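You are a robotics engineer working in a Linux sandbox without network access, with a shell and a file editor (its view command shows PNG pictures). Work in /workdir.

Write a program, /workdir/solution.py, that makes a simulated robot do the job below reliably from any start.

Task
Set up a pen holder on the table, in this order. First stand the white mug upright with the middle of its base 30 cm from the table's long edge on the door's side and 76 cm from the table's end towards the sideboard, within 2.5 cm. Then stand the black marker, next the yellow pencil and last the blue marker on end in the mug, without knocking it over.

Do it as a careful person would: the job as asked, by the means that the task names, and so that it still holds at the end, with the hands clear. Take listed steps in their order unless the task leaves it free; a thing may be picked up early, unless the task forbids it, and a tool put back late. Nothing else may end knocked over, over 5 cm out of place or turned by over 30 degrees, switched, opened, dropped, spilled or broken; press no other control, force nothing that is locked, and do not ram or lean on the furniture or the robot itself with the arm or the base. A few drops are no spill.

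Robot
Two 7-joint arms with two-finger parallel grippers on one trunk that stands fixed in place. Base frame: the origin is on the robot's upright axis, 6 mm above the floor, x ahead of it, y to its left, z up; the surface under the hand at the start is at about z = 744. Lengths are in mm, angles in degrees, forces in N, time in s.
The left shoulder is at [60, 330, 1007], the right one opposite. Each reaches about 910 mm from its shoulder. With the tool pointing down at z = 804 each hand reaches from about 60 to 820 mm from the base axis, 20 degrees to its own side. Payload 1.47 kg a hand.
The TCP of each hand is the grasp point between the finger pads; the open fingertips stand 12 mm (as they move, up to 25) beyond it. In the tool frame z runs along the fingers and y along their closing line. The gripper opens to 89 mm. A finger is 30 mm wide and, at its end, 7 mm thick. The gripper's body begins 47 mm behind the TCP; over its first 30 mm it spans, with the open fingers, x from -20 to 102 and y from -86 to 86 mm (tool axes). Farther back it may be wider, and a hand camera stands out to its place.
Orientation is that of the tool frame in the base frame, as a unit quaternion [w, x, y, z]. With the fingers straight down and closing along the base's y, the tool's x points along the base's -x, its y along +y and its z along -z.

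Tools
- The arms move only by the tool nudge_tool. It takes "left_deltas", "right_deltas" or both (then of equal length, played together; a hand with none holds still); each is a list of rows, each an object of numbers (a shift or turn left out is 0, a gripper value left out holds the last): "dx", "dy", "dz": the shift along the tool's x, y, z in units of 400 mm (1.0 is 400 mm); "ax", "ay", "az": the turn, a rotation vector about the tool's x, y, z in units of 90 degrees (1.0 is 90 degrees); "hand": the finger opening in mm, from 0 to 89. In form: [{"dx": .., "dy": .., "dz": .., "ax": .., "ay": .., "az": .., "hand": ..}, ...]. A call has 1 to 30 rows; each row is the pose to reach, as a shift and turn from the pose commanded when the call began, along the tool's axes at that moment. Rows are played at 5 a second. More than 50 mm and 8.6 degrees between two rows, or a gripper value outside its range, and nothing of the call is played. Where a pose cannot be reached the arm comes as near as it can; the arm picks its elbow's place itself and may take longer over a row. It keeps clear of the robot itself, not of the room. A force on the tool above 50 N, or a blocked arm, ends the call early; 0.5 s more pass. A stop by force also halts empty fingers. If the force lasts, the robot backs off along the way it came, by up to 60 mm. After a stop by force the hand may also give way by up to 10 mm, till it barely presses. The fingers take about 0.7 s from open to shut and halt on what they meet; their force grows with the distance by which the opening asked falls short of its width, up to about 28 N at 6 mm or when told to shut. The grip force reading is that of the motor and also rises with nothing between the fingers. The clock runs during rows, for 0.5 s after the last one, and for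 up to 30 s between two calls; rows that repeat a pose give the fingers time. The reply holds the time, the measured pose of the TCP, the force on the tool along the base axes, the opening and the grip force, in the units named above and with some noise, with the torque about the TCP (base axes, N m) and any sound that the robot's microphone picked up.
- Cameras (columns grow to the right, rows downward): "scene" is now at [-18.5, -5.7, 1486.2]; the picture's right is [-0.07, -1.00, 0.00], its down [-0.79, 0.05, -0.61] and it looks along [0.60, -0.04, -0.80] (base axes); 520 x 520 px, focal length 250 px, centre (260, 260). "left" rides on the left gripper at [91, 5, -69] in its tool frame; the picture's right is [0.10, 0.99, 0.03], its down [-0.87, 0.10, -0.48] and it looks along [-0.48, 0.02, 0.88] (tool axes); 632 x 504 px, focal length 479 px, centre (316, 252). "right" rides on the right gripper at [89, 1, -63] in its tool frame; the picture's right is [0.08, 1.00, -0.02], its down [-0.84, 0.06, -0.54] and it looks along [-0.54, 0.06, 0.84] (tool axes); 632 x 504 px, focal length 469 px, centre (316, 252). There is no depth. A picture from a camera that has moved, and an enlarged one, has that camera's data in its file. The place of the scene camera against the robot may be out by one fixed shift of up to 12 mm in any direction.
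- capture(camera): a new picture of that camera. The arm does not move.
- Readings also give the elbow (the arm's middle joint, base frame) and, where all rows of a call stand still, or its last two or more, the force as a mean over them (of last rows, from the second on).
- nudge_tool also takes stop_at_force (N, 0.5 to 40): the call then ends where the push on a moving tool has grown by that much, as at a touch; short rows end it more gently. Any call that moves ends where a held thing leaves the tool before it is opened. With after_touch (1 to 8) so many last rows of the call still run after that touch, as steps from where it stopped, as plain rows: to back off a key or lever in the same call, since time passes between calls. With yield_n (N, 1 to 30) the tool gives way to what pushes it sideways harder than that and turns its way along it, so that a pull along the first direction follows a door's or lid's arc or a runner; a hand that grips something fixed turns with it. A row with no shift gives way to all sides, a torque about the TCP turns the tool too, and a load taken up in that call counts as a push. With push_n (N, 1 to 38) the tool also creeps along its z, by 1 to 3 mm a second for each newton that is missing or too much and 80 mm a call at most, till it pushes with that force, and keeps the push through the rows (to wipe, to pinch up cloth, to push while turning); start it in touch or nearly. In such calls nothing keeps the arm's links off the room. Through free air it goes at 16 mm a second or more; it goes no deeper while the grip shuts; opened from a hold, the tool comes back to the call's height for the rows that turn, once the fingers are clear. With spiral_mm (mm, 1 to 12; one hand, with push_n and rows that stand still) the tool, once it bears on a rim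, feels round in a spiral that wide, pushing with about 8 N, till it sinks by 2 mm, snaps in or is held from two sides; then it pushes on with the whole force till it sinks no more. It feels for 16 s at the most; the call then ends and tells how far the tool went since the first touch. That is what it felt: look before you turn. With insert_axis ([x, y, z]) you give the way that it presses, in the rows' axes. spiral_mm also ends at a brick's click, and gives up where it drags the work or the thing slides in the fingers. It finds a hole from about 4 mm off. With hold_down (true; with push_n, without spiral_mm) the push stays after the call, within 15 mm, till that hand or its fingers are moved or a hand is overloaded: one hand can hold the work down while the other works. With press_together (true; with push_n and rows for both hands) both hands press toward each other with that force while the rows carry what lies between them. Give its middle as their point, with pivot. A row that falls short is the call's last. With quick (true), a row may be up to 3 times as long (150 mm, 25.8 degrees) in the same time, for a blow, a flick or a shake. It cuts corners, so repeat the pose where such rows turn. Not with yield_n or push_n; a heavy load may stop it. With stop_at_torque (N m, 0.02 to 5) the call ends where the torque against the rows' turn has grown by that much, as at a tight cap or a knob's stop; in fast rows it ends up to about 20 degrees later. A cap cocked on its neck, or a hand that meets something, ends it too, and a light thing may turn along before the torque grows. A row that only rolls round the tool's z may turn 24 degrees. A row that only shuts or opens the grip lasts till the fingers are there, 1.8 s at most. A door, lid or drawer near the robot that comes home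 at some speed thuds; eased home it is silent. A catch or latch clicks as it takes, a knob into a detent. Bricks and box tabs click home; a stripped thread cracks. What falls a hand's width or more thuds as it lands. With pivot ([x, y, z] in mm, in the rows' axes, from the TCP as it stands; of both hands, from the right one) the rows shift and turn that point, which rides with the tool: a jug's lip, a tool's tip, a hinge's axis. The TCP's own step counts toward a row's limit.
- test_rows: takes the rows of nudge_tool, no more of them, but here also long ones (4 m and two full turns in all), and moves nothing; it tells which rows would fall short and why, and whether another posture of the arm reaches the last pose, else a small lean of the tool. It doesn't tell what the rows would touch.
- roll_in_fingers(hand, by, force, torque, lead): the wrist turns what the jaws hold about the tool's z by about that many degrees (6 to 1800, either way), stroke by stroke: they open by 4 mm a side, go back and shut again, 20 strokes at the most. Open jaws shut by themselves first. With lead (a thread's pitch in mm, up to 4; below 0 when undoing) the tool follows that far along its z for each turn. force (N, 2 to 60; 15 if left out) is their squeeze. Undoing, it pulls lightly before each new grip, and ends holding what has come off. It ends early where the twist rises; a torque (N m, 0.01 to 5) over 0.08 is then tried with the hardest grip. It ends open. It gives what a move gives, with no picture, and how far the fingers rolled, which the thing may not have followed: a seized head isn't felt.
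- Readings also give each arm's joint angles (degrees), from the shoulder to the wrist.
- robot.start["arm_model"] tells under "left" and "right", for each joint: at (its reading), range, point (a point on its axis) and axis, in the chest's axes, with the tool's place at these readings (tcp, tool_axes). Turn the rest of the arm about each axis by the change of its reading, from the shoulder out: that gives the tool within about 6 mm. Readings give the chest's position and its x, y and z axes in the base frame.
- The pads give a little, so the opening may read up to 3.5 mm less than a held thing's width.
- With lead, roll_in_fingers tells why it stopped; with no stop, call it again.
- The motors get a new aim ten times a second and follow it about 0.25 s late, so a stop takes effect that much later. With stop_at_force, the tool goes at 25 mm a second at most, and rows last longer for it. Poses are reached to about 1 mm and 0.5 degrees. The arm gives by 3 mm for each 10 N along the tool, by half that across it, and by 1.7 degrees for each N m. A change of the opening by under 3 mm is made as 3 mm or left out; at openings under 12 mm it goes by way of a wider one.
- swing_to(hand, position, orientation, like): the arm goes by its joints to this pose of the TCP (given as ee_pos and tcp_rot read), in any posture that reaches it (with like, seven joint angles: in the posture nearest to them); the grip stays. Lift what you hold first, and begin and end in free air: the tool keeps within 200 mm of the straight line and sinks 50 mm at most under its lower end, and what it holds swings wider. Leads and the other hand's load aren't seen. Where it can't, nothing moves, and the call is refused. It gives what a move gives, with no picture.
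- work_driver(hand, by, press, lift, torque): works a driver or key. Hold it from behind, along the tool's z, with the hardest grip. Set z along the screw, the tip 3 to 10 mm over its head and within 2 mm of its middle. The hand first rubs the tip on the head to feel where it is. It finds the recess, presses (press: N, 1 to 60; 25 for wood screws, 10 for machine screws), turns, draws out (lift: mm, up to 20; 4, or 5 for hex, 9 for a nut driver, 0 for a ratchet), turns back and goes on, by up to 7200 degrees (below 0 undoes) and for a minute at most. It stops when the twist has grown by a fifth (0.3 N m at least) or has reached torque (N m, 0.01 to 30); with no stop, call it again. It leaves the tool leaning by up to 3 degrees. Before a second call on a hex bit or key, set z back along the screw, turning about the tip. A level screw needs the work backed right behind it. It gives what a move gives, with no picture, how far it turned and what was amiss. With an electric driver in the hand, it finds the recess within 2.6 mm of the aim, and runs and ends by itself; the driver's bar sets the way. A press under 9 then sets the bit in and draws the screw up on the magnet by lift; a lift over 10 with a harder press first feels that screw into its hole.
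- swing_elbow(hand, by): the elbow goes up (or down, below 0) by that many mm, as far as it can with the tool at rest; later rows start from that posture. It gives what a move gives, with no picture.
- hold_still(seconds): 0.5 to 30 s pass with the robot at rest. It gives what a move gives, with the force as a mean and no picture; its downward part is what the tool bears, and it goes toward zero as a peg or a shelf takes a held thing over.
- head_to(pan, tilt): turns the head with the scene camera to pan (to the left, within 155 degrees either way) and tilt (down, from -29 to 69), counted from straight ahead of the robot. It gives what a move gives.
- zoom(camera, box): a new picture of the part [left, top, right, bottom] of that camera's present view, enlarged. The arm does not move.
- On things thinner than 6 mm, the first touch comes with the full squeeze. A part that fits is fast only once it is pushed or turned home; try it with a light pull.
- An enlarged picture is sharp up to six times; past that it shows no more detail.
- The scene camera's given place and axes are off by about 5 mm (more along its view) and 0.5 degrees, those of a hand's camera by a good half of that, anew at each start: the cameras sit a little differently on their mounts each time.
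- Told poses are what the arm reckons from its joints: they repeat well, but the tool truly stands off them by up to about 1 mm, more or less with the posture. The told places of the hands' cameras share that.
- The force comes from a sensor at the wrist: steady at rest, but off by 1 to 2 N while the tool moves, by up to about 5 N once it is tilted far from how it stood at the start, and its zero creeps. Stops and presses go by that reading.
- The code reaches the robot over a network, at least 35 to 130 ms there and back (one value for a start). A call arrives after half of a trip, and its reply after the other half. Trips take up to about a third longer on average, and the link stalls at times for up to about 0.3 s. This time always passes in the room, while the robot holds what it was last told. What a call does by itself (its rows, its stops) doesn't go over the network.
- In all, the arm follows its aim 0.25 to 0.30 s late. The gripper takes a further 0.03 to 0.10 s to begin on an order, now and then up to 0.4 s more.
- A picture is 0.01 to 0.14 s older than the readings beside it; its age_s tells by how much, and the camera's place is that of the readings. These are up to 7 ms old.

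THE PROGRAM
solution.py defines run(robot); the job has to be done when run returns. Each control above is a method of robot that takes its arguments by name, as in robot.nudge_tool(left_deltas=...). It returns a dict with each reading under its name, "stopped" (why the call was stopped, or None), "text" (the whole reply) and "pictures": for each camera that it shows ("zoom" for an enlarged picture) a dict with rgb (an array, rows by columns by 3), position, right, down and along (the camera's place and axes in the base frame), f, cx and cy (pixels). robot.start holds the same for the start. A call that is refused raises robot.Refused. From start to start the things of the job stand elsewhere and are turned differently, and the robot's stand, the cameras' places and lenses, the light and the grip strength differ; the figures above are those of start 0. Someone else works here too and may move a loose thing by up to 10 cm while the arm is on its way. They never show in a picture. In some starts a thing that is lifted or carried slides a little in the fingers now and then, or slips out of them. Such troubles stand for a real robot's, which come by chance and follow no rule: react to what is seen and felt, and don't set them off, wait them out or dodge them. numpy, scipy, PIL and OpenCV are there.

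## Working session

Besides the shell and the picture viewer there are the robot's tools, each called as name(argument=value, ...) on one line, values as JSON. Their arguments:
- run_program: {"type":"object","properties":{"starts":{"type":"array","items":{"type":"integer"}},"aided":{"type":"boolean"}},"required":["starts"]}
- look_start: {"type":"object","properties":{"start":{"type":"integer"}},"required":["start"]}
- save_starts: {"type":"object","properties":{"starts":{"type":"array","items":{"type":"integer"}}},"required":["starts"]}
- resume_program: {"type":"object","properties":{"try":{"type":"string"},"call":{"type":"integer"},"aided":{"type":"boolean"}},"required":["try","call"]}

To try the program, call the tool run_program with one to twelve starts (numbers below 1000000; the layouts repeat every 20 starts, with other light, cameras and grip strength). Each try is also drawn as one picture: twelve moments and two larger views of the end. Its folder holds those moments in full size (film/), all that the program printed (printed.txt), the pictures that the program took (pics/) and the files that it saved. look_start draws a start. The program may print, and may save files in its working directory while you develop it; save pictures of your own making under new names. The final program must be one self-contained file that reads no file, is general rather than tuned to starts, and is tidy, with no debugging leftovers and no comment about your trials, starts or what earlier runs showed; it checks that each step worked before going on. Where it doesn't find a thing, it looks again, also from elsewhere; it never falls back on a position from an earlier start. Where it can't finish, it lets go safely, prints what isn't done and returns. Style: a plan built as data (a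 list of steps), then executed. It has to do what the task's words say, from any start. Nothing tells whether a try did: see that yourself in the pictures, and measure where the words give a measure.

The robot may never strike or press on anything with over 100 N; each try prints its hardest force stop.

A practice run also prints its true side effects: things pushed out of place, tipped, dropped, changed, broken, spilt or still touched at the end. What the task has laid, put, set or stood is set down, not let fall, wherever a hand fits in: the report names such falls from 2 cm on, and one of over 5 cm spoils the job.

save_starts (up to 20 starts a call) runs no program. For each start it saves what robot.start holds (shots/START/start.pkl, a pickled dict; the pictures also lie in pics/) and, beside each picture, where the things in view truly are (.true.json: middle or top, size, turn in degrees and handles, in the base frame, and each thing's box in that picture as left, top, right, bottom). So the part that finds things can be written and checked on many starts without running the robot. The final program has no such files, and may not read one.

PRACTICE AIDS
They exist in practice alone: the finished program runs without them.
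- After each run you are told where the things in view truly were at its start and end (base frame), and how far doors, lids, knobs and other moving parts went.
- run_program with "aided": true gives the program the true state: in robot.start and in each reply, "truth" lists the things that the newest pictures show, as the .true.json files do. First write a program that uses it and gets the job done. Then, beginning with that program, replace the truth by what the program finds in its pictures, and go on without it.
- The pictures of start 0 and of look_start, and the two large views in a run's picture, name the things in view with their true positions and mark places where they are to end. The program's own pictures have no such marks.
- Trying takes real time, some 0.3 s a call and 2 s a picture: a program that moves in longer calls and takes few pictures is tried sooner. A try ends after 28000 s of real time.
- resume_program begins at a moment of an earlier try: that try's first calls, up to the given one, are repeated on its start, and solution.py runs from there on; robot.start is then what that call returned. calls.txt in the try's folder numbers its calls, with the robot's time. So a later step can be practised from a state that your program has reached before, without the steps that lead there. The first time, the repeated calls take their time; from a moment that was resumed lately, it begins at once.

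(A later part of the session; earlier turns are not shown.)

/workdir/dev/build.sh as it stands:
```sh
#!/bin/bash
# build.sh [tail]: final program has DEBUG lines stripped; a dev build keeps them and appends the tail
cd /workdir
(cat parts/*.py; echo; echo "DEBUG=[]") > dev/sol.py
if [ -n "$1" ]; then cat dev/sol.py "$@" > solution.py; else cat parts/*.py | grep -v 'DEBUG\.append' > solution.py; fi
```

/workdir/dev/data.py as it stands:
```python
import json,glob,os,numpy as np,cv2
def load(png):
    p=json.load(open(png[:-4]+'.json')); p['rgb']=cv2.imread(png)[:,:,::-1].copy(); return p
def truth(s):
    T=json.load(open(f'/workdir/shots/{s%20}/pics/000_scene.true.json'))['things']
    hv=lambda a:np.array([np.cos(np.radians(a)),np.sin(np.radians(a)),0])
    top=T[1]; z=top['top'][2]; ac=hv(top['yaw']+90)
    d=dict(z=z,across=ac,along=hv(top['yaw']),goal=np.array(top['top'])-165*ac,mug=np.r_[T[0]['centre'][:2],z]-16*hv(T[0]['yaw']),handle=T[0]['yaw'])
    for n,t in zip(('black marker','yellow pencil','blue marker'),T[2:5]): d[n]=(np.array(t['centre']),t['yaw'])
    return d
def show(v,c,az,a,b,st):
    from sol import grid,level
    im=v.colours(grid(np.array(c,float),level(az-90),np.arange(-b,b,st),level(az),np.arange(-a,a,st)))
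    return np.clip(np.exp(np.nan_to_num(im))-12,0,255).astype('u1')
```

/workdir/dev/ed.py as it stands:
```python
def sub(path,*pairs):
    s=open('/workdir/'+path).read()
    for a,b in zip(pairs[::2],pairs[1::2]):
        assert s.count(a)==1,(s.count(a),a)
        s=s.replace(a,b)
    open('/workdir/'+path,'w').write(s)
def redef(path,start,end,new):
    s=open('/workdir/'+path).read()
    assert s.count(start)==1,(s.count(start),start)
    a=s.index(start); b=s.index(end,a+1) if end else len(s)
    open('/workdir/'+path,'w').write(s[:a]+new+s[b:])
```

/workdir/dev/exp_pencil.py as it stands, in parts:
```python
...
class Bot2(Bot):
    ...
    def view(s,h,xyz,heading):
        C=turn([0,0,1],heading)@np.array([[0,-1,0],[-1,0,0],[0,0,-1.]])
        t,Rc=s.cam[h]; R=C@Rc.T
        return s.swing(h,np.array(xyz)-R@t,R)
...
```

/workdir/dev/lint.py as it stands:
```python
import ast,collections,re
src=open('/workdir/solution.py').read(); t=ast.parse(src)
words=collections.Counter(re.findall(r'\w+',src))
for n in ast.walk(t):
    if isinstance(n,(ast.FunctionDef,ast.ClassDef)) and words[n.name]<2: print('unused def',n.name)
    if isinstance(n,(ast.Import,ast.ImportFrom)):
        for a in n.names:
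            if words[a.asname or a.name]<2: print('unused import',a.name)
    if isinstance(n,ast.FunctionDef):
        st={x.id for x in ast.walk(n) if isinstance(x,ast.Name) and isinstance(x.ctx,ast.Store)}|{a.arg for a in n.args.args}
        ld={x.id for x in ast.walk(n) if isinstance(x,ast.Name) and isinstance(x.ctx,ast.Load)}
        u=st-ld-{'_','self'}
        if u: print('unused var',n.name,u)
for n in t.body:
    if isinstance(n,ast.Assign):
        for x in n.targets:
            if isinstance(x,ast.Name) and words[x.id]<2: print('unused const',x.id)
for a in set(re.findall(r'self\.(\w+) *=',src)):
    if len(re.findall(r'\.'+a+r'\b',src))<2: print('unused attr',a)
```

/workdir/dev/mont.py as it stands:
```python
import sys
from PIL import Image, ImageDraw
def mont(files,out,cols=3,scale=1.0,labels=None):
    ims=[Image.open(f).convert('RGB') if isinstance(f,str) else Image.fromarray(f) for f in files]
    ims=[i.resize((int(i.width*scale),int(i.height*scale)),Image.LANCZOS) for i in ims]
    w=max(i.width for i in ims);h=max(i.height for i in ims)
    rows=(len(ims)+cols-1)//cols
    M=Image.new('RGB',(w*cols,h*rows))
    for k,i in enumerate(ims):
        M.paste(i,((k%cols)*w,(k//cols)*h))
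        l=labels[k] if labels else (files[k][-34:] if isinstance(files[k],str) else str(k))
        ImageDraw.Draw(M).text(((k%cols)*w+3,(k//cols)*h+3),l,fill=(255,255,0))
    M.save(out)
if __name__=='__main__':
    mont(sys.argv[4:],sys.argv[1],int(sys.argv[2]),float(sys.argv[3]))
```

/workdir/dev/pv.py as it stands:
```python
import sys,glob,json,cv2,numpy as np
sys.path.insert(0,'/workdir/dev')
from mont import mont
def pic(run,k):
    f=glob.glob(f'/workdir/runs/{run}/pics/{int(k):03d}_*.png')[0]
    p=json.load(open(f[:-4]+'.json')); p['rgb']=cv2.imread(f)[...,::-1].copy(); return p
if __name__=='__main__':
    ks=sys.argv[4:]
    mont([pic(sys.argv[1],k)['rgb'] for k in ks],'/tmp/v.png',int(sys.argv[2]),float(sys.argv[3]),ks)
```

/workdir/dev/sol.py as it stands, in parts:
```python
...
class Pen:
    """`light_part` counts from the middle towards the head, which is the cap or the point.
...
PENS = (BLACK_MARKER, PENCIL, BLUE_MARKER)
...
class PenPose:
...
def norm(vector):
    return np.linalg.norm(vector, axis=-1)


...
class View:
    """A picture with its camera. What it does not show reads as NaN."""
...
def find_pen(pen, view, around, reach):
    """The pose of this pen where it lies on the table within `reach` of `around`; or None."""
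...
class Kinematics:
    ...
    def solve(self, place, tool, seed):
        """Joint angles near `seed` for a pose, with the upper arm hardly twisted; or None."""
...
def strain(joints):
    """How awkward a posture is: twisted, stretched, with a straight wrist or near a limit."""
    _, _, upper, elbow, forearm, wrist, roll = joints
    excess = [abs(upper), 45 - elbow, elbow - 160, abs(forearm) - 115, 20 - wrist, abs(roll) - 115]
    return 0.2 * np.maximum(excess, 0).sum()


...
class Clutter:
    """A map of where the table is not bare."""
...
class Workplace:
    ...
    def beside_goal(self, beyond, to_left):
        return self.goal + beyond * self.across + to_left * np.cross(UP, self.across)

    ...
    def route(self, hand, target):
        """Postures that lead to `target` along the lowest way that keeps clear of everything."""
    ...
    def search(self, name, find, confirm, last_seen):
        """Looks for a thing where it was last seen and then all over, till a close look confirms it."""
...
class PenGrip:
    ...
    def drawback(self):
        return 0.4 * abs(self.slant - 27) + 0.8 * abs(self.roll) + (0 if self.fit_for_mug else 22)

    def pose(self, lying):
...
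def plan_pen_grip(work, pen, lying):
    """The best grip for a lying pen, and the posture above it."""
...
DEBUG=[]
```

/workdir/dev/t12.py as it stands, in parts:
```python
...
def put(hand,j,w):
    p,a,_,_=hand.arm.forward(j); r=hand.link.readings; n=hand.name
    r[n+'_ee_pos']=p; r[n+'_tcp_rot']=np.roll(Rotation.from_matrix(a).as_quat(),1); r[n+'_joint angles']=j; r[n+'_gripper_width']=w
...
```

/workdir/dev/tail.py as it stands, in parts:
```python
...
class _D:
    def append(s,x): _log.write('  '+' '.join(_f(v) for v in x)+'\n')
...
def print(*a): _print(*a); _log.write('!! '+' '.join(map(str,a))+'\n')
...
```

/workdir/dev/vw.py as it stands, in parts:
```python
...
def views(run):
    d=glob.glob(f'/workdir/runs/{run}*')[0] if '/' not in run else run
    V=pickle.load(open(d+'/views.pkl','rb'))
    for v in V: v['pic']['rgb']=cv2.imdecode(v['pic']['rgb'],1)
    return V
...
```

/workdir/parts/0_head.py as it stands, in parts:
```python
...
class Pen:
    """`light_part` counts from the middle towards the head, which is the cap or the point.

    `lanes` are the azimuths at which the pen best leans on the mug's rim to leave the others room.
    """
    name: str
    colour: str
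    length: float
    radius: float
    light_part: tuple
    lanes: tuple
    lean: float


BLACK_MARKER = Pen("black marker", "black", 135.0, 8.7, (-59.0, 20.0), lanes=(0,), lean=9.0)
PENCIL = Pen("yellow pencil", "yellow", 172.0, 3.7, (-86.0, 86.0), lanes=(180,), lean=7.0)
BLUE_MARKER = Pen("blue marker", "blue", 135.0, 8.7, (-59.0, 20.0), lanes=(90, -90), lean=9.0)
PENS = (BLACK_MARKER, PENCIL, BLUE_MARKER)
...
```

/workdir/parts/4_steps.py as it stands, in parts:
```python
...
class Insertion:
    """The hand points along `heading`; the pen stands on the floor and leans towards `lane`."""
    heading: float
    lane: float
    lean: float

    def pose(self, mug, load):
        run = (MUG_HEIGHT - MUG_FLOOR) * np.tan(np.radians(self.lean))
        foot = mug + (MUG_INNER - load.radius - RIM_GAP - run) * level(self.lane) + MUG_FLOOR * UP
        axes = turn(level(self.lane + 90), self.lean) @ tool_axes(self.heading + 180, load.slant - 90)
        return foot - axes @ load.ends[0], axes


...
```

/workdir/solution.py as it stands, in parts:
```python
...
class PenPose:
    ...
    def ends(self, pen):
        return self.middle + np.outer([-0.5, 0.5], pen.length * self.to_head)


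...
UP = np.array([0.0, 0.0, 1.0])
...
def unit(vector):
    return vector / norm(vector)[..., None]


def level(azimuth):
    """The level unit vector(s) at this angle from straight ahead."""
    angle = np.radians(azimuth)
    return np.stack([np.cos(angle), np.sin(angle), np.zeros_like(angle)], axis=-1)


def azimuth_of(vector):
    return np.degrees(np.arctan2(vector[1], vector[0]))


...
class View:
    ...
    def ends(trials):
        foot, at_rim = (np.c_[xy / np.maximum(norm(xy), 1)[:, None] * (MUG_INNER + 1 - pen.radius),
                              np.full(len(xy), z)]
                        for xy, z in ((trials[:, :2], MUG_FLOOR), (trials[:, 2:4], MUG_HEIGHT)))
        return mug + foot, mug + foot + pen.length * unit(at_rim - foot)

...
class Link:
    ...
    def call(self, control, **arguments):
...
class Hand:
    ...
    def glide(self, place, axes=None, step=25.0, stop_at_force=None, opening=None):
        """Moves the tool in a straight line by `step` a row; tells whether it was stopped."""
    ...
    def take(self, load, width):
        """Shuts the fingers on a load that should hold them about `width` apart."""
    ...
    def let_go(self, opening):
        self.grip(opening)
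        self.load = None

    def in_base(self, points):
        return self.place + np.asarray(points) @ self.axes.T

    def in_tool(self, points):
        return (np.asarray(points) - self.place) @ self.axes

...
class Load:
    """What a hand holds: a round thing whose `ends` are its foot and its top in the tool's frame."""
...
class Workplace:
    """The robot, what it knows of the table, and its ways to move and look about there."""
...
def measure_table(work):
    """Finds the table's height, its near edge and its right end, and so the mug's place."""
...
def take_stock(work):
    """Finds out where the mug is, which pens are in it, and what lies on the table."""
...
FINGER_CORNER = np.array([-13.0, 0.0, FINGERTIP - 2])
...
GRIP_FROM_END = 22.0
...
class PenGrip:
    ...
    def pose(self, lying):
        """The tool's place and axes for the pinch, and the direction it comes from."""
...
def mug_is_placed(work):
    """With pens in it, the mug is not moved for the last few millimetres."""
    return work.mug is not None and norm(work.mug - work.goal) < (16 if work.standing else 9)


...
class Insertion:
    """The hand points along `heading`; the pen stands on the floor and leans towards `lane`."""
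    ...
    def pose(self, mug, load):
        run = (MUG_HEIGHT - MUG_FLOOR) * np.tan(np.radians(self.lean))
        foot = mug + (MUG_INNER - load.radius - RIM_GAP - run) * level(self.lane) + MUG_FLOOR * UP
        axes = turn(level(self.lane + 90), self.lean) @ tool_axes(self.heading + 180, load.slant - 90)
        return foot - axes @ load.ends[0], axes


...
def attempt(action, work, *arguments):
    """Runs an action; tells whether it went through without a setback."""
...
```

View /tmp/v.png

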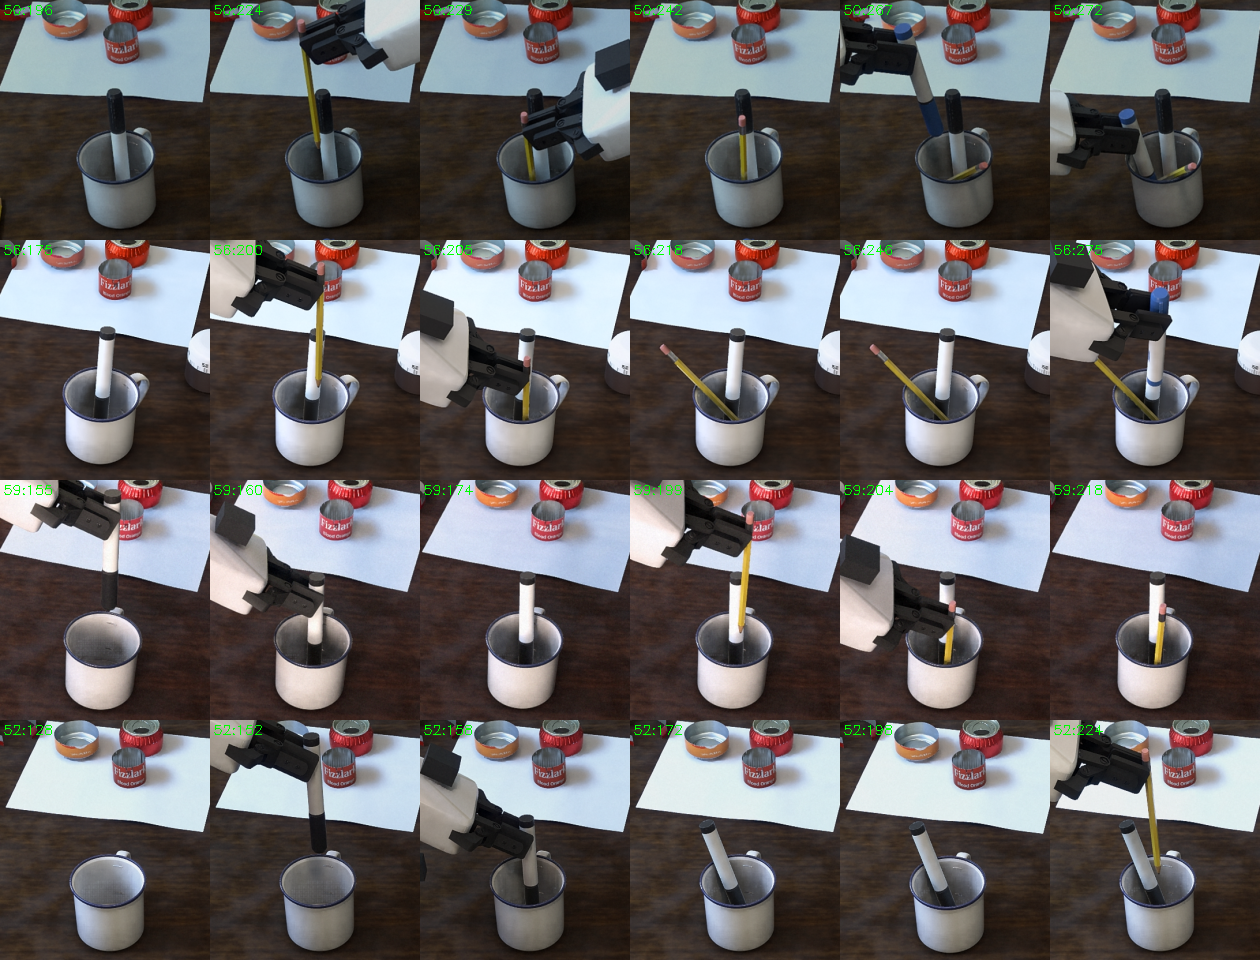

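```bash
cd /workdir && cat > dev/t26.py <<'E'
import sys,glob,pickle,re,numpy as np,collections
hv=lambda a:np.array([np.cos(np.radians(a)),np.sin(np.radians(a)),0])
R=collections.defaultdict(list)
for d in sorted(sum((glob.glob(f'/workdir/runs/{a}_*') for a in sys.argv[1:]),[])):
    V=pickle.load(open(d+'/views.pkl','rb')); L=open(d+'/log.txt').read().split('\n')
    def pens(v):
        m=[t for t in v['truth'] if t['name']=='enamel mug'][0]; ax=np.array(m['centre'])-16*hv(m['yaw'])-[0,0,40]
        return [(t['name'][0],np.array(t['centre'])-ax,t['tilt']) for t in v['truth'] if t is not m and t['centre'][2]>ax[2]+30]
    for i,l in enumerate(L):
        if l.startswith('  pengrip'): head=l.split()[2]
        if l.startswith('  insert'): ins=l.split()[1:3]
        if l.startswith('  floor'):
            try:
                lane=float(ins[1].split('/')[0]); z=re.search(r'zoom view(\d+)',' '.join(L[i:i+4]))
                if not z: continue
                name=[x['name'] for x in V[int(z.group(1))]['loads'].values() if x][0]
                k2=int(re.findall(r'inmug view\d+ view(\d+)','\n'.join(L[i:]))[-1]); P=pens(V[k2])
                if len(P)<3: continue
                s=P[['bla','yel','blu'].index(name[:3])]
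                R[name,'head down' if head=='1' else 'tail down'].append(f"{s[1][2]:.0f}/{(np.degrees(np.arctan2(s[1][1],s[1][0]))-lane+180)%360-180:.0f}")
            except Exception as e: pass
for k in sorted(R): print(k,' '.join(R[k]))
E
python dev/t26.py 010 011 012 013 015 017
```

```text
('black marker', 'head down') 72/-3 71/-3 72/4 71/2 71/4 72/2 72/5 72/-0 72/2 72/-0 70/-47 71/-0 61/29 72/-3 60/60 71/-3 72/2 71/4 71/-9 72/1 71/-2
('black marker', 'tail down') 72/6 72/-1 71/2 72/1 71/-3 72/-0 72/-4 72/-3
('blue marker', 'head down') 72/1 71/-3 69/-41 71/-2 72/-8 72/-10 72/-0 72/4 71/-1 71/-6 71/-4 72/-12 71/0 70/-2 71/5 72/-5 71/2 71/5 71/-8 71/3
('blue marker', 'tail down') 72/6 71/5 72/-0 72/2 72/-2 71/-2 72/3 71/4 72/6
('yellow pencil', 'head down') 90/-1 67/103 68/-100 89/-2 90/-1 68/29 89/1 90/-2 89/-1 67/91 88/-1 90/9 89/1 89/1 90/0 89/0 89/3 89/-2 89/5
('yellow pencil', 'tail down') 90/-2 69/-119 69/116 70/89 89/10 69/-79 89/1 90/2 89/0 89/2
```

```bash
cd /workdir && cp solution.py dev/good_022.py && cat > dev/lean.py <<'E'

def run(robot):
    work=Workplace(robot); pen=TESTPEN; rng=np.random.default_rng(int(abs(robot.start['left_ee_pos'][1])*10))
    measure_table(work); take_stock(work)
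    while not mug_is_placed(work):
        attempt(place_mug,work) or attempt(free_hands,work); take_stock(work)
    global lean_on_rim, plan_insertion
    class Held(Exception): pass
    real=lean_on_rim; G={}
    def stop(hand,lane): G['hand']=hand; raise Held
    lean_on_rim=stop; pi=plan_insertion
    def plan_insertion(*a): r=pi(*a); G['ins']=r[0]; return r
    try:
        for _ in range(5): attempt(stand_pen,work,pen) or attempt(free_hands,work); take_stock(work)
    except Held: pass
    hand=G['hand']; heading=G['ins'].heading; lane=lane0=G['ins'].lane; lean=G['ins'].lean; out=[]; side=0
    down=[d[2] for d in DEBUG if d[0]=='pengrip'][-1]
    def true():
        T=work.link.call('zoom',camera='scene',box=[160,110,360,310])['truth']; m=[t for t in T if t['name']=='enamel mug'][0]
        ax=np.array(m['centre'])-16*level(m['yaw'])-40*UP
        return [np.array(t['centre'])-ax for t in T if t['name'][:3]==pen.name.split()[1][:3] and t['centre'][2]>ax[2]+30][0]
    try:
      for n in range(36):
        hand.glide(hand.place+8*UP)
        lane=lane0+rng.uniform(-12,12); lean=LEANS[n%len(LEANS)]
        place,axes=Insertion(heading,lane,lean).pose(work.mug,hand.load)
        hand.glide(place+6*UP,axes,4.); hand.glide(place-12*UP,axes,1.2,2.0)
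        place,axes=hand.place,hand.axes; ends=hand.in_base(hand.load.ends); c0=true()
        _, closing, forward = hand.axes.T
        hand.let_go(max(hand.opening + 4, 12.5))
        hand.glide(hand.place + 6 * (level(lane) @ closing) * closing, step=1.3, opening=hand.opening + 15)
        back = -level(azimuth_of(forward)); hand.glide(hand.place + 45 * back + 20 * UP, step=8.0)
        work.link.call('hold_still',seconds=12); c1=true(); d=c1-c0
        out.append(f'{lean}:{d@level(lane):.0f},{d@level(lane+90):.0f}')
        if d[2]<-4: out.append(f'SLID {c0.round()} {c1.round()}'); break
        ends[1]=ends[0]+pen.length*unit(ends.mean(0)+d*[1,1,0]-ends[0])
        pinch=ends[1]+GRIP_FROM_END*unit(ends[0]-ends[1])
        y=unit(np.cross(ends[1]-ends[0],forward)); y*=np.sign(y@closing); ax2=Rotation.align_vectors([y],[closing])[0].as_matrix()@axes
        hand.glide(pinch-ax2@(FINGER_CORNER+[2,0,-4]),ax2,8.)
        hand.take(Load(pen.name,hand.in_tool(ends)*[1,0,1],pen.radius),2*pen.radius)
    except Exception as e: out.append(repr(e))
    print(pen.name,'head down' if down==1 else 'tail down',heading,lane0,' '.join(out))
E
echo "TESTPEN=PENCIL; LEANS=[10,12]" > /tmp/cfg.py; dev/build.sh dev/lean.py /tmp/cfg.py
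```

```text
(no output)
```

run_program(starts=[51,53,55], aided=true)

```text
start 51: the program ran to its end; ended at 255 s after 150 calls; force stops 0; side effects: the hand isn't clear of pencil; picture: runs/023_start51/film.png
truly, at the start (base frame, mm): enamel mug middle [430.0, -326.0, 787.0], turned 11.0 degrees; table top top [806.0, -128.0, 747.0], turned -97.0 degrees; marker pen middle [472.0, 52.0, 756.0], turned -95.0 degrees; pencil middle [502.0, 208.0, 751.0], turned -24.0 degrees; marker pen middle [487.0, -131.0, 756.0], turned 102.0 degrees; lighter gas slide middle [594.0, -447.0, 770.0], slid to 0.1 (shut 0.0, open 12.0); long gas lighter middle [570.0, -465.0, 758.0], turned -111.0 degrees; lighter trigger middle [576.0, -446.0, 757.0], slid to -0.0 (shut 0.0, open 8.0); dial middle [737.0, -307.0, 795.0], turned to 0.0 degrees (shut 0.0, open 355.0)
truly, at the end (base frame, mm): enamel mug middle [655.0, -104.0, 787.0], turned 12.0 degrees; table top top [806.0, -128.0, 747.0], turned -97.0 degrees; marker pen middle [472.0, 52.0, 756.0], turned -95.0 degrees; pencil middle [622.0, -94.0, 814.0], turned -40.0 degrees; marker pen middle [487.0, -131.0, 756.0], turned 102.0 degrees; pliers middle [737.0, 150.0, 755.0], turned 13.0 degrees; dial middle [737.0, -307.0, 795.0], turned to 0.0 degrees (shut 0.0, open 355.0); ruler middle [405.0, -636.0, 749.0], turned -74.0 degrees; kitchen timer middle [737.0, -307.0, 764.0], turned -98.0 degrees; coiled can strip middle [941.0, -159.0, 766.0], turned -89.0 degrees; red strip middle [924.0, -143.0, 765.0], turned to -0.3 degrees (shut 0.0, open -41.0); red strip middle [922.0, -174.0, 766.0], turned to -0.2 degrees (shut 0.0, open -41.0); lid middle [605.0, -809.0, 957.0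], turned -87.0 degrees; red strip middle [954.0, -141.0, 764.0], turned to -0.2 degrees (shut 0.0, open -41.0); long gas lighter middle [570.0, -465.0, 758.0], turned -111.0 degrees; snuffer cup middle [587.0, -706.0, 794.0], turned -97.0 degrees
truly, parts that move: lighter gas slide slides from 0 (shut) to 12 (open) mm: 0.1 at the start, 0.1 to 0.1 on the way, 0.1 at the end; lighter trigger slides from 0 (shut) to 8 (open) mm: -0 at the start, -0 to -0 on the way, -0 at the end; dial turns from 0 (shut) to 355 (open) degrees: 0 at the start, 0 to 0 on the way, 0 at the end; kitchen scale tare button slides from 0 (shut) to 2 (open) mm: -0 at the start, -0 to -0 on the way, -0 at the end; red strip turns from 0 (shut) to -41 (open) degrees: -0.2 at the start, -0.2 to -0.2 on the way, -0.2 at the end; red strip turns from 0 (shut) to -41 (open) degrees: -0.3 at the start, -0.3 to -0.3 on the way, -0.3 at the end; red strip turns from 0 (shut) to -41 (open) degrees: 0.2 at the start, 0.2 to 0.2 on the way, 0.2 at the end; red strip turns from 0 (shut) to -41 (open) degrees: -0.2 at the start, -0.2 to -0.2 on the way, -0.2 at the end
Setback: the yellow pencil is not to be seen under the hand.
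yellow pencil head down -90 180 10:2,-0 12:-16,-13 SLID [-33.   0.  89.] [-17.  13.  67.]

start 53: the program ran to its end; ended at 257 s after 151 calls; force stops 0; side effects: the hand isn't clear of pencil; picture: runs/023_start53/film.png
truly, at the start (base frame, mm): enamel mug middle [482.0, -287.0, 783.0], turned 22.0 degrees; table top top [787.0, 36.0, 743.0], turned -84.0 degrees; marker pen middle [491.0, 204.0, 752.0], turned 163.0 degrees; pencil middle [363.0, 377.0, 747.0], turned -117.0 degrees; marker pen middle [611.0, -170.0, 752.0], turned -50.0 degrees; dial middle [696.0, -129.0, 791.0], turned to 0.0 degrees (shut 0.0, open 355.0); kitchen timer middle [696.0, -129.0, 760.0], turned -39.0 degrees; long gas lighter middle [639.0, -402.0, 754.0], turned -100.0 degrees; lighter gas slide middle [659.0, -379.0, 766.0], slid to 0.1 (shut 0.0, open 12.0); lighter trigger middle [641.0, -382.0, 753.0], slid to -0.0 (shut 0.0, open 8.0)
truly, at the end (base frame, mm): enamel mug middle [639.0, 25.0, 783.0], turned 17.0 degrees; table top top [787.0, 36.0, 743.0], turned -84.0 degrees; marker pen middle [491.0, 204.0, 752.0], turned 163.0 degrees; pencil middle [604.0, 35.0, 811.0], turned 142.0 degrees; marker pen middle [611.0, -170.0, 752.0], turned -50.0 degrees; dial middle [696.0, -129.0, 791.0], turned to 0.0 degrees (shut 0.0, open 355.0); pliers middle [647.0, 329.0, 750.0], turned -12.0 degrees; kitchen timer middle [696.0, -129.0, 760.0], turned -39.0 degrees; coiled can strip middle [925.0, 35.0, 762.0], turned -76.0 degrees; red strip middle [905.0, 47.0, 761.0], turned to -0.3 degrees (shut 0.0, open -41.0); ruler middle [487.0, -559.0, 745.0], turned -103.0 degrees; red strip middle [910.0, 16.0, 762.0], turned to -0.2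 degrees (shut 0.0, open -41.0); sheet of paper middle [937.0, 50.0, 744.0], its own corners [[841.0, 199.0, 743.0], [817.0, -79.0, 743.0], [1032.0, -98.0, 744.0], [1056.0, 180.0, 743.0]], 100% lying open; red strip middle [946.0, 43.0, 761.0], turned to 0.2 degrees (shut 0.0, open -41.0); red strip middle [945.0, 27.0, 762.0], turned to -0.2 degrees (shut 0.0, open -41.0); sanding block middle [568.0, 494.0, 758.0], turned -18.0 degrees
truly, parts that move: dial turns from 0 (shut) to 355 (open) degrees: 0 at the start, 0 to 0 on the way, 0 at the end; lighter gas slide slides from 0 (shut) to 12 (open) mm: 0.1 at the start, 0.1 to 0.1 on the way, 0.1 at the end; lighter trigger slides from 0 (shut) to 8 (open) mm: -0 at the start, -0 to -0 on the way, -0 at the end; red strip turns from 0 (shut) to -41 (open) degrees: -0.3 at the start, -0.3 to -0.3 on the way, -0.3 at the end; red strip turns from 0 (shut) to -41 (open) degrees: -0.3 at the start, -0.3 to -0.3 on the way, -0.3 at the end; red strip turns from 0 (shut) to -41 (open) degrees: -0.2 at the start, -0.2 to -0.2 on the way, -0.2 at the end; red strip turns from 0 (shut) to -41 (open) degrees: 0.1 at the start, 0.1 to 0.1 on the way, 0.1 at the end; red strip turns from 0 (shut) to -41 (open) degrees: 0.2 at the start, 0.2 to 0.2 on the way, 0.2 at the end
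Setback: the yellow pencil is not to be seen under the hand.
yellow pencil tail down -90 180 10:3,0 12:-11,-12 SLID [-32.   4.  89.] [-20.  15.  68.]

start 55: the program ran to its end; ended at 310 s after 173 calls; force stops 0; side effects: none; picture: runs/023_start55/film.png
truly, at the start (base frame, mm): enamel mug middle [474.0, -317.0, 784.0], turned -10.0 degrees; table top top [828.0, -72.0, 744.0], turned -96.0 degrees; marker pen middle [518.0, 275.0, 753.0], turned 77.0 degrees; pencil middle [707.0, 64.0, 748.0], turned -3.0 degrees; marker pen middle [427.0, 59.0, 753.0], turned 80.0 degrees; lighter gas slide middle [593.0, -442.0, 767.0], slid to 0.1 (shut 0.0, open 12.0); long gas lighter middle [571.0, -465.0, 755.0], turned -102.0 degrees; lighter trigger middle [574.0, -445.0, 754.0], slid to -0.0 (shut 0.0, open 8.0); ruler middle [445.0, -537.0, 746.0], turned -96.0 degrees; dial middle [756.0, -228.0, 792.0], turned to 0.0 degrees (shut 0.0, open 355.0); kitchen timer middle [756.0, -228.0, 761.0], turned -145.0 degrees
truly, at the end (base frame, mm): enamel mug middle [679.0, -57.0, 784.0], turned -8.0 degrees; table top top [828.0, -72.0, 744.0], turned -96.0 degrees; marker pen middle [518.0, 275.0, 753.0], turned 77.0 degrees; pencil middle [641.0, -52.0, 811.0], turned -15.0 degrees; marker pen middle [427.0, 59.0, 753.0], turned 80.0 degrees; dial middle [756.0, -228.0, 792.0], turned to 0.0 degrees (shut 0.0, open 355.0); kitchen timer middle [756.0, -228.0, 761.0], turned -145.0 degrees; long gas lighter middle [571.0, -465.0, 755.0], turned -102.0 degrees; coiled can strip middle [963.0, -101.0, 763.0], turned -88.0 degrees; red strip middle [944.0, -116.0, 763.0], turned to -0.2 degrees (shut 0.0, open -41.0); red strip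 middle [946.0, -85.0, 762.0], turned to -0.3 degrees (shut 0.0, open -41.0); red strip middle [976.0, -83.0, 761.0], turned to -0.2 degrees (shut 0.0, open -41.0); red strip middle [981.0, -113.0, 763.0], turned to -0.2 degrees (shut 0.0, open -41.0); red strip middle [985.0, -97.0, 762.0], turned to 0.2 degrees (shut 0.0, open -41.0); sheet of paper middle [977.0, -88.0, 745.0], its own corners [[914.0, 76.0, 745.0], [834.0, -191.0, 744.0], [1041.0, -253.0, 745.0], [1121.0, 15.0, 744.0]], 100% lying open; push pin middle [875.0, 149.0, 748.0], turned 29.0 degrees
truly, parts that move: lighter gas slide slides from 0 (shut) to 12 (open) mm: 0.1 at the start, 0.1 to 0.1 on the way, 0.1 at the end; lighter trigger slides from 0 (shut) to 8 (open) mm: -0 at the start, -0 to -0 on the way, -0 at the end; dial turns from 0 (shut) to 355 (open) degrees: 0 at the start, 0 to 0 on the way, 0 at the end; red strip turns from 0 (shut) to -41 (open) degrees: -0.3 at the start, -0.3 to -0.3 on the way, -0.3 at the end; red strip turns from 0 (shut) to -41 (open) degrees: -0.2 at the start, -0.2 to -0.2 on the way, -0.2 at the end; red strip turns from 0 (shut) to -41 (open) degrees: -0.2 at the start, -0.2 to -0.2 on the way, -0.2 at the end; red strip turns from 0 (shut) to -41 (open) degrees: -0.2 at the start, -0.2 to -0.2 on the way, -0.2 at the end; red strip turns from 0 (shut) to -41 (open) degrees: -0.2 at the start, -0.2 to -0.2 on the way, -0.2 at the end
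Setback: the mug is no longer where it was seen.
yellow pencil head down 90 180 10:0,0 12:2,0 10:1,-0 12:-11,-2 SLID [-33.   2.  89.] [-22.   3.  67.]
```

```bash
cd /workdir && cat > dev/t27.py <<'E'
import sys,glob; sys.path.insert(0,'/workdir/dev')
import numpy as np, sol as S
from pv import pic
for run,m in (('023_start51',(502,208,747.)),('023_start53',(363,377,743.)),('018_start40',(486,-23,744.))):
    s=''
    for f in sorted(glob.glob(f'/workdir/runs/{run}/pics/*t.png')):
        k=int(f.split('/')[-1][:3]); v=S.View(pic(run,k))
        if k<60: continue
        p=S.find_pen(S.PENCIL,v,np.array(m),150)
        if p: s+=f' {k}:({p.middle[0]:.0f},{p.middle[1]:.0f},{S.azimuth_of(p.to_head):.0f})'
    print(run,s)
E
python dev/t27.py; echo "TESTPEN=PENCIL; LEANS=[7,8.5]" > /tmp/cfg.py; dev/build.sh dev/lean.py /tmp/cfg.py
```

```text
023_start51  106:(505,204,-24) 115:(501,206,-24) 117:(567,259,-24) 134:(578,254,-24) 138:(575,254,-24) 140:(567,258,-24)
023_start53  104:(367,374,-118) 111:(361,377,-117) 131:(420,289,-114) 136:(420,295,-114) 138:(419,294,-115)
018_start40  93:(488,-21,-0) 144:(479,-23,180) 155:(486,-23,0) 163:(487,-21,-0) 171:(568,36,2) 183:(567,36,2) 191:(565,34,-178)
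```

run_program(starts=[50,53,56], aided=true)

```text
start 50: the program ran to its end; ended at 222 s after 126 calls; force stops 0; side effects: none; picture: runs/024_start50/film.png
truly, at the start (base frame, mm): enamel mug middle [612.0, -185.0, 793.0], turned -13.0 degrees; table top top [868.0, 129.0, 754.0], turned -84.0 degrees; marker pen middle [530.0, 190.0, 763.0], turned 138.0 degrees; pencil middle [505.0, 343.0, 757.0], turned -41.0 degrees; marker pen middle [578.0, 70.0, 763.0], turned 36.0 degrees
truly, at the end (base frame, mm): enamel mug middle [721.0, 103.0, 793.0], turned -23.0 degrees; table top top [868.0, 129.0, 754.0], turned -84.0 degrees; marker pen middle [530.0, 190.0, 763.0], turned 138.0 degrees; pencil middle [694.0, 128.0, 821.0], turned -64.0 degrees; marker pen middle [578.0, 70.0, 763.0], turned 36.0 degrees; pliers middle [693.0, 435.0, 761.0], turned -16.0 degrees; dial middle [837.0, -53.0, 801.0], turned to 0.0 degrees (shut 0.0, open 355.0); kitchen timer middle [837.0, -53.0, 771.0], turned -114.0 degrees; coiled can strip middle [1006.0, 127.0, 772.0], turned -77.0 degrees; red strip middle [986.0, 139.0, 772.0], turned to -0.3 degrees (shut 0.0, open -41.0); red strip middle [990.0, 109.0, 773.0], turned to -0.2 degrees (shut 0.0, open -41.0); red strip middle [1015.0, 148.0, 770.0], turned to -0.2 degrees (shut 0.0, open -41.0); sheet of paper middle [1017.0, 143.0, 754.0], its own corners [[923.0, 291.0, 754.0], [897.0, 14.0, 754.0], [1112.0, -6.0, 755.0], [1138.0, 272.0, 754.0]], 100% lying open; red strip middle [1026.0, 136.0, 772.0], turned to 0.2 degrees (shut 0.0, open -41.0); red strip middle [1026.0, 119.0, 772.0], turned to -0.2 degrees (shut 0.0, open -41.0); sanding block middle [642.0, 561.0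, 768.0], turned -115.0 degrees
truly, parts that move: dial turns from 0 (shut) to 355 (open) degrees: 0 at the start, 0 to 0 on the way, 0 at the end; lighter trigger slides from 0 (shut) to 8 (open) mm: -0 at the start, -0 to -0 on the way, -0 at the end; lighter gas slide slides from 0 (shut) to 12 (open) mm: 0.1 at the start, 0.1 to 0.1 on the way, 0.1 at the end; B-marked fuel tab turns from 0 (shut) to 100 (open) degrees: 0 at the start, 0 to 0 on the way, 0 at the end; red strip turns from 0 (shut) to -41 (open) degrees: -0.3 at the start, -0.3 to -0.3 on the way, -0.3 at the end; red strip turns from 0 (shut) to -41 (open) degrees: -0.2 at the start, -0.2 to -0.2 on the way, -0.2 at the end; red strip turns from 0 (shut) to -41 (open) degrees: 0.1 at the start, 0.1 to 0.1 on the way, 0.1 at the end; red strip turns from 0 (shut) to -41 (open) degrees: 0.2 at the start, 0.2 to 0.2 on the way, 0.2 at the end
yellow pencil head down -90 180 7:5,-4 8.5:-16,-20 SLID [-31.   2.  90.] [-12.  19.  68.]

start 53: the program ran to its end; ended at 1120 s after 505 calls; force stops 0; side effects: pencil is still touched; picture: runs/024_start53/film.png
truly, at the start (base frame, mm): enamel mug middle [482.0, -287.0, 783.0], turned 22.0 degrees; table top top [787.0, 36.0, 743.0], turned -84.0 degrees; marker pen middle [491.0, 204.0, 752.0], turned 163.0 degrees; pencil middle [363.0, 377.0, 747.0], turned -117.0 degrees; marker pen middle [611.0, -170.0, 752.0], turned -50.0 degrees; dial middle [696.0, -129.0, 791.0], turned to 0.0 degrees (shut 0.0, open 355.0); kitchen timer middle [696.0, -129.0, 760.0], turned -39.0 degrees; long gas lighter middle [639.0, -402.0, 754.0], turned -100.0 degrees; lighter gas slide middle [659.0, -379.0, 766.0], slid to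 0.1 (shut 0.0, open 12.0); lighter trigger middle [641.0, -382.0, 753.0], slid to -0.0 (shut 0.0, open 8.0)
truly, at the end (base frame, mm): enamel mug middle [633.0, 26.0, 783.0], turned 17.0 degrees; table top top [787.0, 36.0, 743.0], turned -84.0 degrees; marker pen middle [491.0, 204.0, 752.0], turned 163.0 degrees; pencil middle [583.0, 19.0, 831.0], turned -173.0 degrees; marker pen middle [611.0, -170.0, 752.0], turned -50.0 degrees; dial middle [696.0, -129.0, 791.0], turned to 0.0 degrees (shut 0.0, open 355.0); coiled can strip middle [925.0, 35.0, 762.0], turned -76.0 degrees; red strip middle [905.0, 47.0, 761.0], turned to -0.3 degrees (shut 0.0, open -41.0); pliers middle [647.0, 329.0, 750.0], turned -12.0 degrees; red strip middle [910.0, 16.0, 762.0], turned to -0.2 degrees (shut 0.0, open -41.0); push pin middle [788.0, 262.0, 747.0], turned 41.0 degrees; safety goggles middle [572.0, 657.0, 782.0], turned -69.0 degrees; long gas lighter middle [639.0, -402.0, 754.0], turned -100.0 degrees; red strip middle [945.0, 27.0, 762.0], turned to -0.2 degrees (shut 0.0, open -41.0); sheet of paper middle [937.0, 50.0, 744.0], its own corners [[841.0, 199.0, 743.0], [817.0, -79.0, 743.0], [1032.0, -98.0, 744.0], [1056.0, 180.0, 743.0]], 100% lying open; red strip middle [946.0, 43.0, 761.0], turned to 0.2 degrees (shut 0.0, open -41.0)
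truly, parts that move: dial turns from 0 (shut) to 355 (open) degrees: 0 at the start, 0 to 0 on the way, 0 at the end; lighter gas slide slides from 0 (shut) to 12 (open) mm: 0.1 at the start, 0.1 to 0.1 on the way, 0.1 at the end; lighter trigger slides from 0 (shut) to 8 (open) mm: -0 at the start, -0 to -0 on the way, -0 at the end; red strip turns from 0 (shut) to -41 (open) degrees: -0.3 at the start, -0.3 to -0.3 on the way, -0.3 at the end; red strip turns from 0 (shut) to -41 (open) degrees: -0.3 at the start, -0.3 to -0.3 on the way, -0.3 at the end; red strip turns from 0 (shut) to -41 (open) degrees: -0.2 at the start, -0.2 to -0.2 on the way, -0.2 at the end; red strip turns from 0 (shut) to -41 (open) degrees: 0.1 at the start, 0.1 to 0.1 on the way, 0.1 at the end; red strip turns from 0 (shut) to -41 (open) degrees: 0.2 at the start, 0.2 to 0.2 on the way, 0.2 at the end
yellow pencil tail down 90 180 7:2,0 8.5:2,0 7:1,-0 8.5:3,0 7:3,0 8.5:4,-4 7:2,-1 8.5:2,-1 7:1,-1 8.5:3,0 7:4,-0 8.5:4,-0 7:4,0 8.5:5,1 7:4,0 8.5:4,-0 7:4,-0 8.5:5,-0 7:7,0 8.5:6,1 7:5,-0 8.5:7,1 7:6,-0 8.5:5,-0 7:5,-1 8.5:6,-1 7:6,1 8.5:6,-1 7:6,-1 8.5:7,0 7:6,1 8.5:7,2 7:8,1 8.5:8,1 7:8,-0 8.5:8,-1

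start 56: the program ran to its end; ended at 234 s after 128 calls; force stops 0; side effects: none; picture: runs/024_start56/film.png
truly, at the start (base frame, mm): enamel mug middle [442.0, -286.0, 782.0], turned -18.0 degrees; table top top [831.0, -47.0, 742.0], turned -93.0 degrees; marker pen middle [742.0, 89.0, 751.0], turned -102.0 degrees; pencil middle [444.0, 351.0, 746.0], turned 49.0 degrees; marker pen middle [521.0, -62.0, 751.0], turned 74.0 degrees; lighter trigger middle [587.0, -435.0, 752.0], slid to -0.0 (shut 0.0, open 8.0); long gas lighter middle [579.0, -454.0, 752.0], turned -117.0 degrees; lighter gas slide middle [606.0, -437.0, 765.0], slid to 0.1 (shut 0.0, open 12.0); ruler middle [454.0, -527.0, 743.0], turned -119.0 degrees
truly, at the end (base frame, mm): enamel mug middle [683.0, -42.0, 782.0], turned -23.0 degrees; table top top [831.0, -47.0, 742.0], turned -93.0 degrees; marker pen middle [742.0, 89.0, 751.0], turned -102.0 degrees; pencil middle [656.0, -17.0, 809.0], turned -62.0 degrees; marker pen middle [521.0, -62.0, 751.0], turned 74.0 degrees; dial middle [784.0, -185.0, 789.0], turned to 0.0 degrees (shut 0.0, open 355.0); kitchen timer middle [784.0, -185.0, 759.0], turned -55.0 degrees; pliers middle [764.0, 295.0, 749.0], turned 2.0 degrees; ruler middle [454.0, -527.0, 743.0], turned -119.0 degrees; coiled can strip middle [967.0, -70.0, 760.0], turned -85.0 degrees; red strip middle [949.0, -55.0, 760.0], turned to -0.3 degrees (shut 0.0, open -41.0); red strip middle [949.0, -86.0, 761.0], turned to -0.2 degrees (shut 0.0, open -41.0); unpricked can top middle [931.0, 192.0, 759.0], turned -57.0 degrees; red strip middle [980.0, -51.0, 759.0], turned to -0.2 degrees (shut 0.0, open -41.0); sheet of paper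 middle [981.0, -56.0, 742.0], its own corners [[910.0, 105.0, 742.0], [843.0, -165.0, 742.0], [1052.0, -218.0, 743.0], [1120.0, 53.0, 742.0]], 100% lying open; red strip middle [989.0, -64.0, 760.0], turned to 0.2 degrees (shut 0.0, open -41.0)
truly, parts that move: lighter trigger slides from 0 (shut) to 8 (open) mm: -0 at the start, -0 to -0 on the way, -0 at the end; lighter gas slide slides from 0 (shut) to 12 (open) mm: 0.1 at the start, 0.1 to 0.1 on the way, 0.1 at the end; dial turns from 0 (shut) to 355 (open) degrees: 0 at the start, 0 to 0 on the way, 0 at the end; red strip turns from 0 (shut) to -41 (open) degrees: -0.2 at the start, -0.2 to -0.2 on the way, -0.2 at the end; red strip turns from 0 (shut) to -41 (open) degrees: -0.2 at the start, -0.2 to -0.2 on the way, -0.2 at the end; red strip turns from 0 (shut) to -41 (open) degrees: -0.2 at the start, -0.2 to -0.2 on the way, -0.2 at the end; red strip turns from 0 (shut) to -41 (open) degrees: -0.2 at the start, -0.2 to -0.2 on the way, -0.2 at the end; B-marked fuel tab turns from 0 (shut) to 100 (open) degrees: 0 at the start, 0 to 0 on the way, 0 at the end
yellow pencil head down -90 180 7:3,-2 8.5:-23,-25 SLID [-31.  -9.  89.] [-12.  19.  67.]
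```

```bash
cd /workdir && cat dev/t12.py
```

```text
# offline stress of grip, insertion and route planning
import sys,pickle,time,numpy as np
sys.path.insert(0,'/workdir/dev')
import sol
from sol import *
from data import truth
from multiprocessing import Pool
np.set_printoptions(precision=0,suppress=True)
class R: pass
def put(hand,j,w):
    p,a,_,_=hand.arm.forward(j); r=hand.link.readings; n=hand.name
    r[n+'_ee_pos']=p; r[n+'_tcp_rot']=np.roll(Rotation.from_matrix(a).as_quat(),1); r[n+'_joint angles']=j; r[n+'_gripper_width']=w
def job(s):
    rb=R(); rb.start=pickle.load(open(f'/workdir/shots/{s}/start.pkl','rb')); rng=np.random.default_rng(s); out=[]
    T=truth(s)
    for it in range(int(sys.argv[1])):
        w=Workplace(rb); w.table_z=T['z']; w.across=T['across']; w.goal=T['goal']; w.mug=w.goal.copy(); w.handle=rng.uniform(-30,30)
        w.clutter=Clutter(w.goal-300*w.across-760*np.cross(UP,w.across),w.across)
        pen=PENS[it%3]
        def st(p,lane):
            if rng.random()<.6: f=(39-p.radius-76*np.tan(np.radians(12)))*level(lane)
            else: lane=rng.uniform(0,360); f=-(39-p.radius)*level(lane)
            f=f+4*UP; return np.array([f,f+p.length*unit((39-p.radius)*level(lane)+80*UP-f)])
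        if it%3>0: w.standing[BLACK_MARKER]=st(BLACK_MARKER,0)
        if it%3>1: w.standing[PENCIL]=st(PENCIL,180)
        while True:
            m=w.beside_goal(rng.uniform(-275,110),rng.uniform(-420,480))
            if norm(m-w.goal)>140: break
        ly=PenPose(m+pen.radius*UP,level(rng.uniform(0,360))); tag=f'{s} {pen.colour} {m[:2]} az{azimuth_of(ly.to_head):.0f}'
        try:
            g,above=plan_pen_grip(w,pen,ly); h=g.hand
            pk=h.arm.postures(w.on_table(280,600*h.side)+310*UP,tool_axes(50*h.side,0)); put(h,min(pk,key=strain),g.opening); w.route(h,above); r0=sol.DEBUG[-1][-1]
            p,a,b=g.pose(ly); put(h,h.arm.solve(p,a,above),2*pen.radius)
            ends=h.in_tool(ly.ends(pen))*[1,0,1]; h.load=Load(pen.name,ends[::-1] if g.head_is_foot else ends,pen.radius)
            put(h,h.arm.solve(p+45*UP,a,above),2*pen.radius)
            if not g.fit_for_mug: out.append(('relay',tag,r0,0,0)); continue
            I,ab=plan_insertion(w,h,pen); hd,lane=I.heading,(I.lane,I.lean); ins=[x for x in sol.DEBUG if x[0]=='insert'][-1]
            w.route(h,ab); x=sol.DEBUG[-1]; out.append(('ok',tag+f' {h.name} {hd}/{lane} {ins[3]}',min(r0,x[-1]),x[2],ins[3].min()))
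        except Setback as e: out.append((str(e),tag,0,0,0))
        sol.DEBUG.clear()
    return out
if __name__=='__main__':
    O=sum(Pool(2).map(job,range(20)),[])
    print(Counter(o[0] for o in O),Counter(o[3] for o in O))
    for o in O:
        if o[2]<22 or (o[0]=='ok' and o[4]<2): print(o)
```

```bash
cd /workdir && python - <<'E'
import sys; sys.path.insert(0,'dev')
from ed import sub
sub('parts/4_steps.py','''        return 0.4 * abs(self.slant - 27) + 0.8 * abs(self.roll) + (0 if self.fit_for_mug else 22)
''','''        """A pen that stands on its point or cap tends to roll round the mug's rim."""
        outcome = self.pen.unsteadiness * self.head_is_foot if self.fit_for_mug else 28
        return 0.4 * abs(self.slant - 27) + 0.8 * abs(self.roll) + outcome
''')
E
cat > dev/t28.py <<'E'
import sys,pickle,time,numpy as np
sys.path.insert(0,'/workdir/dev')
import sol
from sol import *
from data import truth
from t12 import R,put
from multiprocessing import Pool
np.set_printoptions(precision=0,suppress=True)
def job(a):
    s,U=a; Pen.unsteadiness=U
    rb=R(); rb.start=pickle.load(open(f'/workdir/shots/{s}/start.pkl','rb')); rng=np.random.default_rng(s); out=[]; T=truth(s)
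    for it in range(4):
        w=Workplace(rb); w.table_z=T['z']; w.across=T['across']; w.goal=T['goal']; w.mug=w.goal.copy(); w.handle=rng.uniform(-30,30)
        w.clutter=Clutter(w.goal-300*w.across-760*np.cross(UP,w.across),w.across); pen=PENS[it%2]
        while True:
            m=w.beside_goal(rng.uniform(-265,60),rng.uniform(-300,420))
            if norm(m-w.goal)>140: break
        ly=PenPose(m+pen.radius*UP,level(rng.uniform(0,360)))
        try:
            g,above=plan_pen_grip(w,pen,ly); h=g.hand; d=sol.DEBUG[-1]
            p,a,b=g.pose(ly); put(h,h.arm.solve(p,a,above),2*pen.radius)
            ends=h.in_tool(ly.ends(pen))*[1,0,1]; h.load=Load(pen.name,ends[::-1] if g.head_is_foot else ends,pen.radius)
            put(h,h.arm.solve(p+45*UP,a,above),2*pen.radius); room=99
            if g.fit_for_mug: I,ab=plan_insertion(w,h,pen); w.route(h,ab); room=sol.DEBUG[-1][-1]
            out.append((g.head_is_foot,g.fit_for_mug,g.slant,abs(g.roll),min(d[6],99),strain(d[8]),room))
        except Setback as e: print(e)
        sol.DEBUG.clear()
    return out
for U in (0,5,10,16):
    O=np.array(sum(Pool(2).map(job,[(s,U) for s in range(20)]),[]))
    print(U,'head down',O[:,0].sum(),'of',len(O),'relay',(1-O[:,1]).sum(),dict(Counter(O[:,2].tolist())),dict(Counter(O[:,3].tolist())),'room',np.sort(O[:,4])[:5],'strain',np.sort(O[:,5])[-8:],'route',np.sort(O[:,6])[:4])
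E
dev/build.sh dev/tail.py; time python dev/t28.py
```

```text
0 head down 47.0 of 80 relay 0.0 {27.0: 80} {0.0: 79, 7.0: 1} room [37. 56. 76. 78. 88.] strain [3. 4. 4. 4. 4. 4. 4. 5.] route [25. 30. 30. 30.]
5 head down 30.0 of 80 relay 0.0 {27.0: 80} {0.0: 79, 7.0: 1} room [30. 37. 37. 56. 71.] strain [4. 4. 4. 5. 5. 5. 6. 6.] route [25. 30. 30. 31.]
10 head down 20.0 of 80 relay 0.0 {27.0: 79, 15.0: 1} {0.0: 79, 7.0: 1} room [30. 31. 37. 37. 51.] strain [ 7.  7.  7.  8.  8.  8. 12. 13.] route [25. 30. 30. 31.]
16 head down 11.0 of 80 relay 0.0 {27.0: 75, 15.0: 5} {0.0: 79, 7.0: 1} room [30. 31. 37. 37. 51.] strain [ 8.  8. 12. 13. 13. 15. 16. 16.] route [25. 30. 30. 31.]
real	2m47.105s
user	5m14.293s
sys	0m1.940s
```

```bash
cd /workdir && python - <<'E'
import sys; sys.path.insert(0,'dev')
from ed import sub
sub('parts/4_steps.py','''        """A pen that stands on its point or cap tends to roll round the mug's rim."""
        outcome = self.pen.unsteadiness * self.head_is_foot if self.fit_for_mug else 28
''','''        outcome = self.pen.wobble * self.head_is_foot if self.fit_for_mug else 24
''')
sub('parts/0_head.py','''    `lanes` are the azimuths at which the pen best leans on the mug's rim to leave the others room.
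''','''    `lanes` are the azimuths at which the pen best leans on the mug's rim to leave the others room.
    `wobble` is the drawback of standing it on its head, on which it rolls more easily.
''')
sub('parts/0_head.py','''    lean: float

''','''    lean: float
    wobble: float

''')
sub('parts/0_head.py','lanes=(0,), lean=9.0)','lanes=(0,), lean=9.0, wobble=6.0)')
sub('parts/0_head.py','lean=7.0)','lean=7.0, wobble=12.0)')
sub('parts/0_head.py','lanes=(90, -90), lean=9.0)','lanes=(90, -90), lean=9.0, wobble=6.0)')
E
dev/build.sh; python dev/lint.py; awk 'length>110{print FNR": "length}' solution.py; python -c "import solution; print('ok')"; sed -n 32,56p solution.py; md5sum solution.py
```

```text
ok


@dataclass(frozen=True)
class Pen:
    """`light_part` counts from the middle towards the head, which is the cap or the point.

    `lanes` are the azimuths at which the pen best leans on the mug's rim to leave the others room.
    `wobble` is the drawback of standing it on its head, on which it rolls more easily.
    """
    name: str
    colour: str
    length: float
    radius: float
    light_part: tuple
    lanes: tuple
    lean: float
    wobble: float


BLACK_MARKER = Pen("black marker", "black", 135.0, 8.7, (-59.0, 20.0), lanes=(0,), lean=9.0, wobble=6.0)
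PENCIL = Pen("yellow pencil", "yellow", 172.0, 3.7, (-86.0, 86.0), lanes=(180,), lean=7.0, wobble=12.0)
BLUE_MARKER = Pen("blue marker", "blue", 135.0, 8.7, (-59.0, 20.0), lanes=(90, -90), lean=9.0, wobble=6.0)
PENS = (BLACK_MARKER, PENCIL, BLUE_MARKER)


4c4863edbe96c66e51f34cd5cb6eda87  solution.py
```

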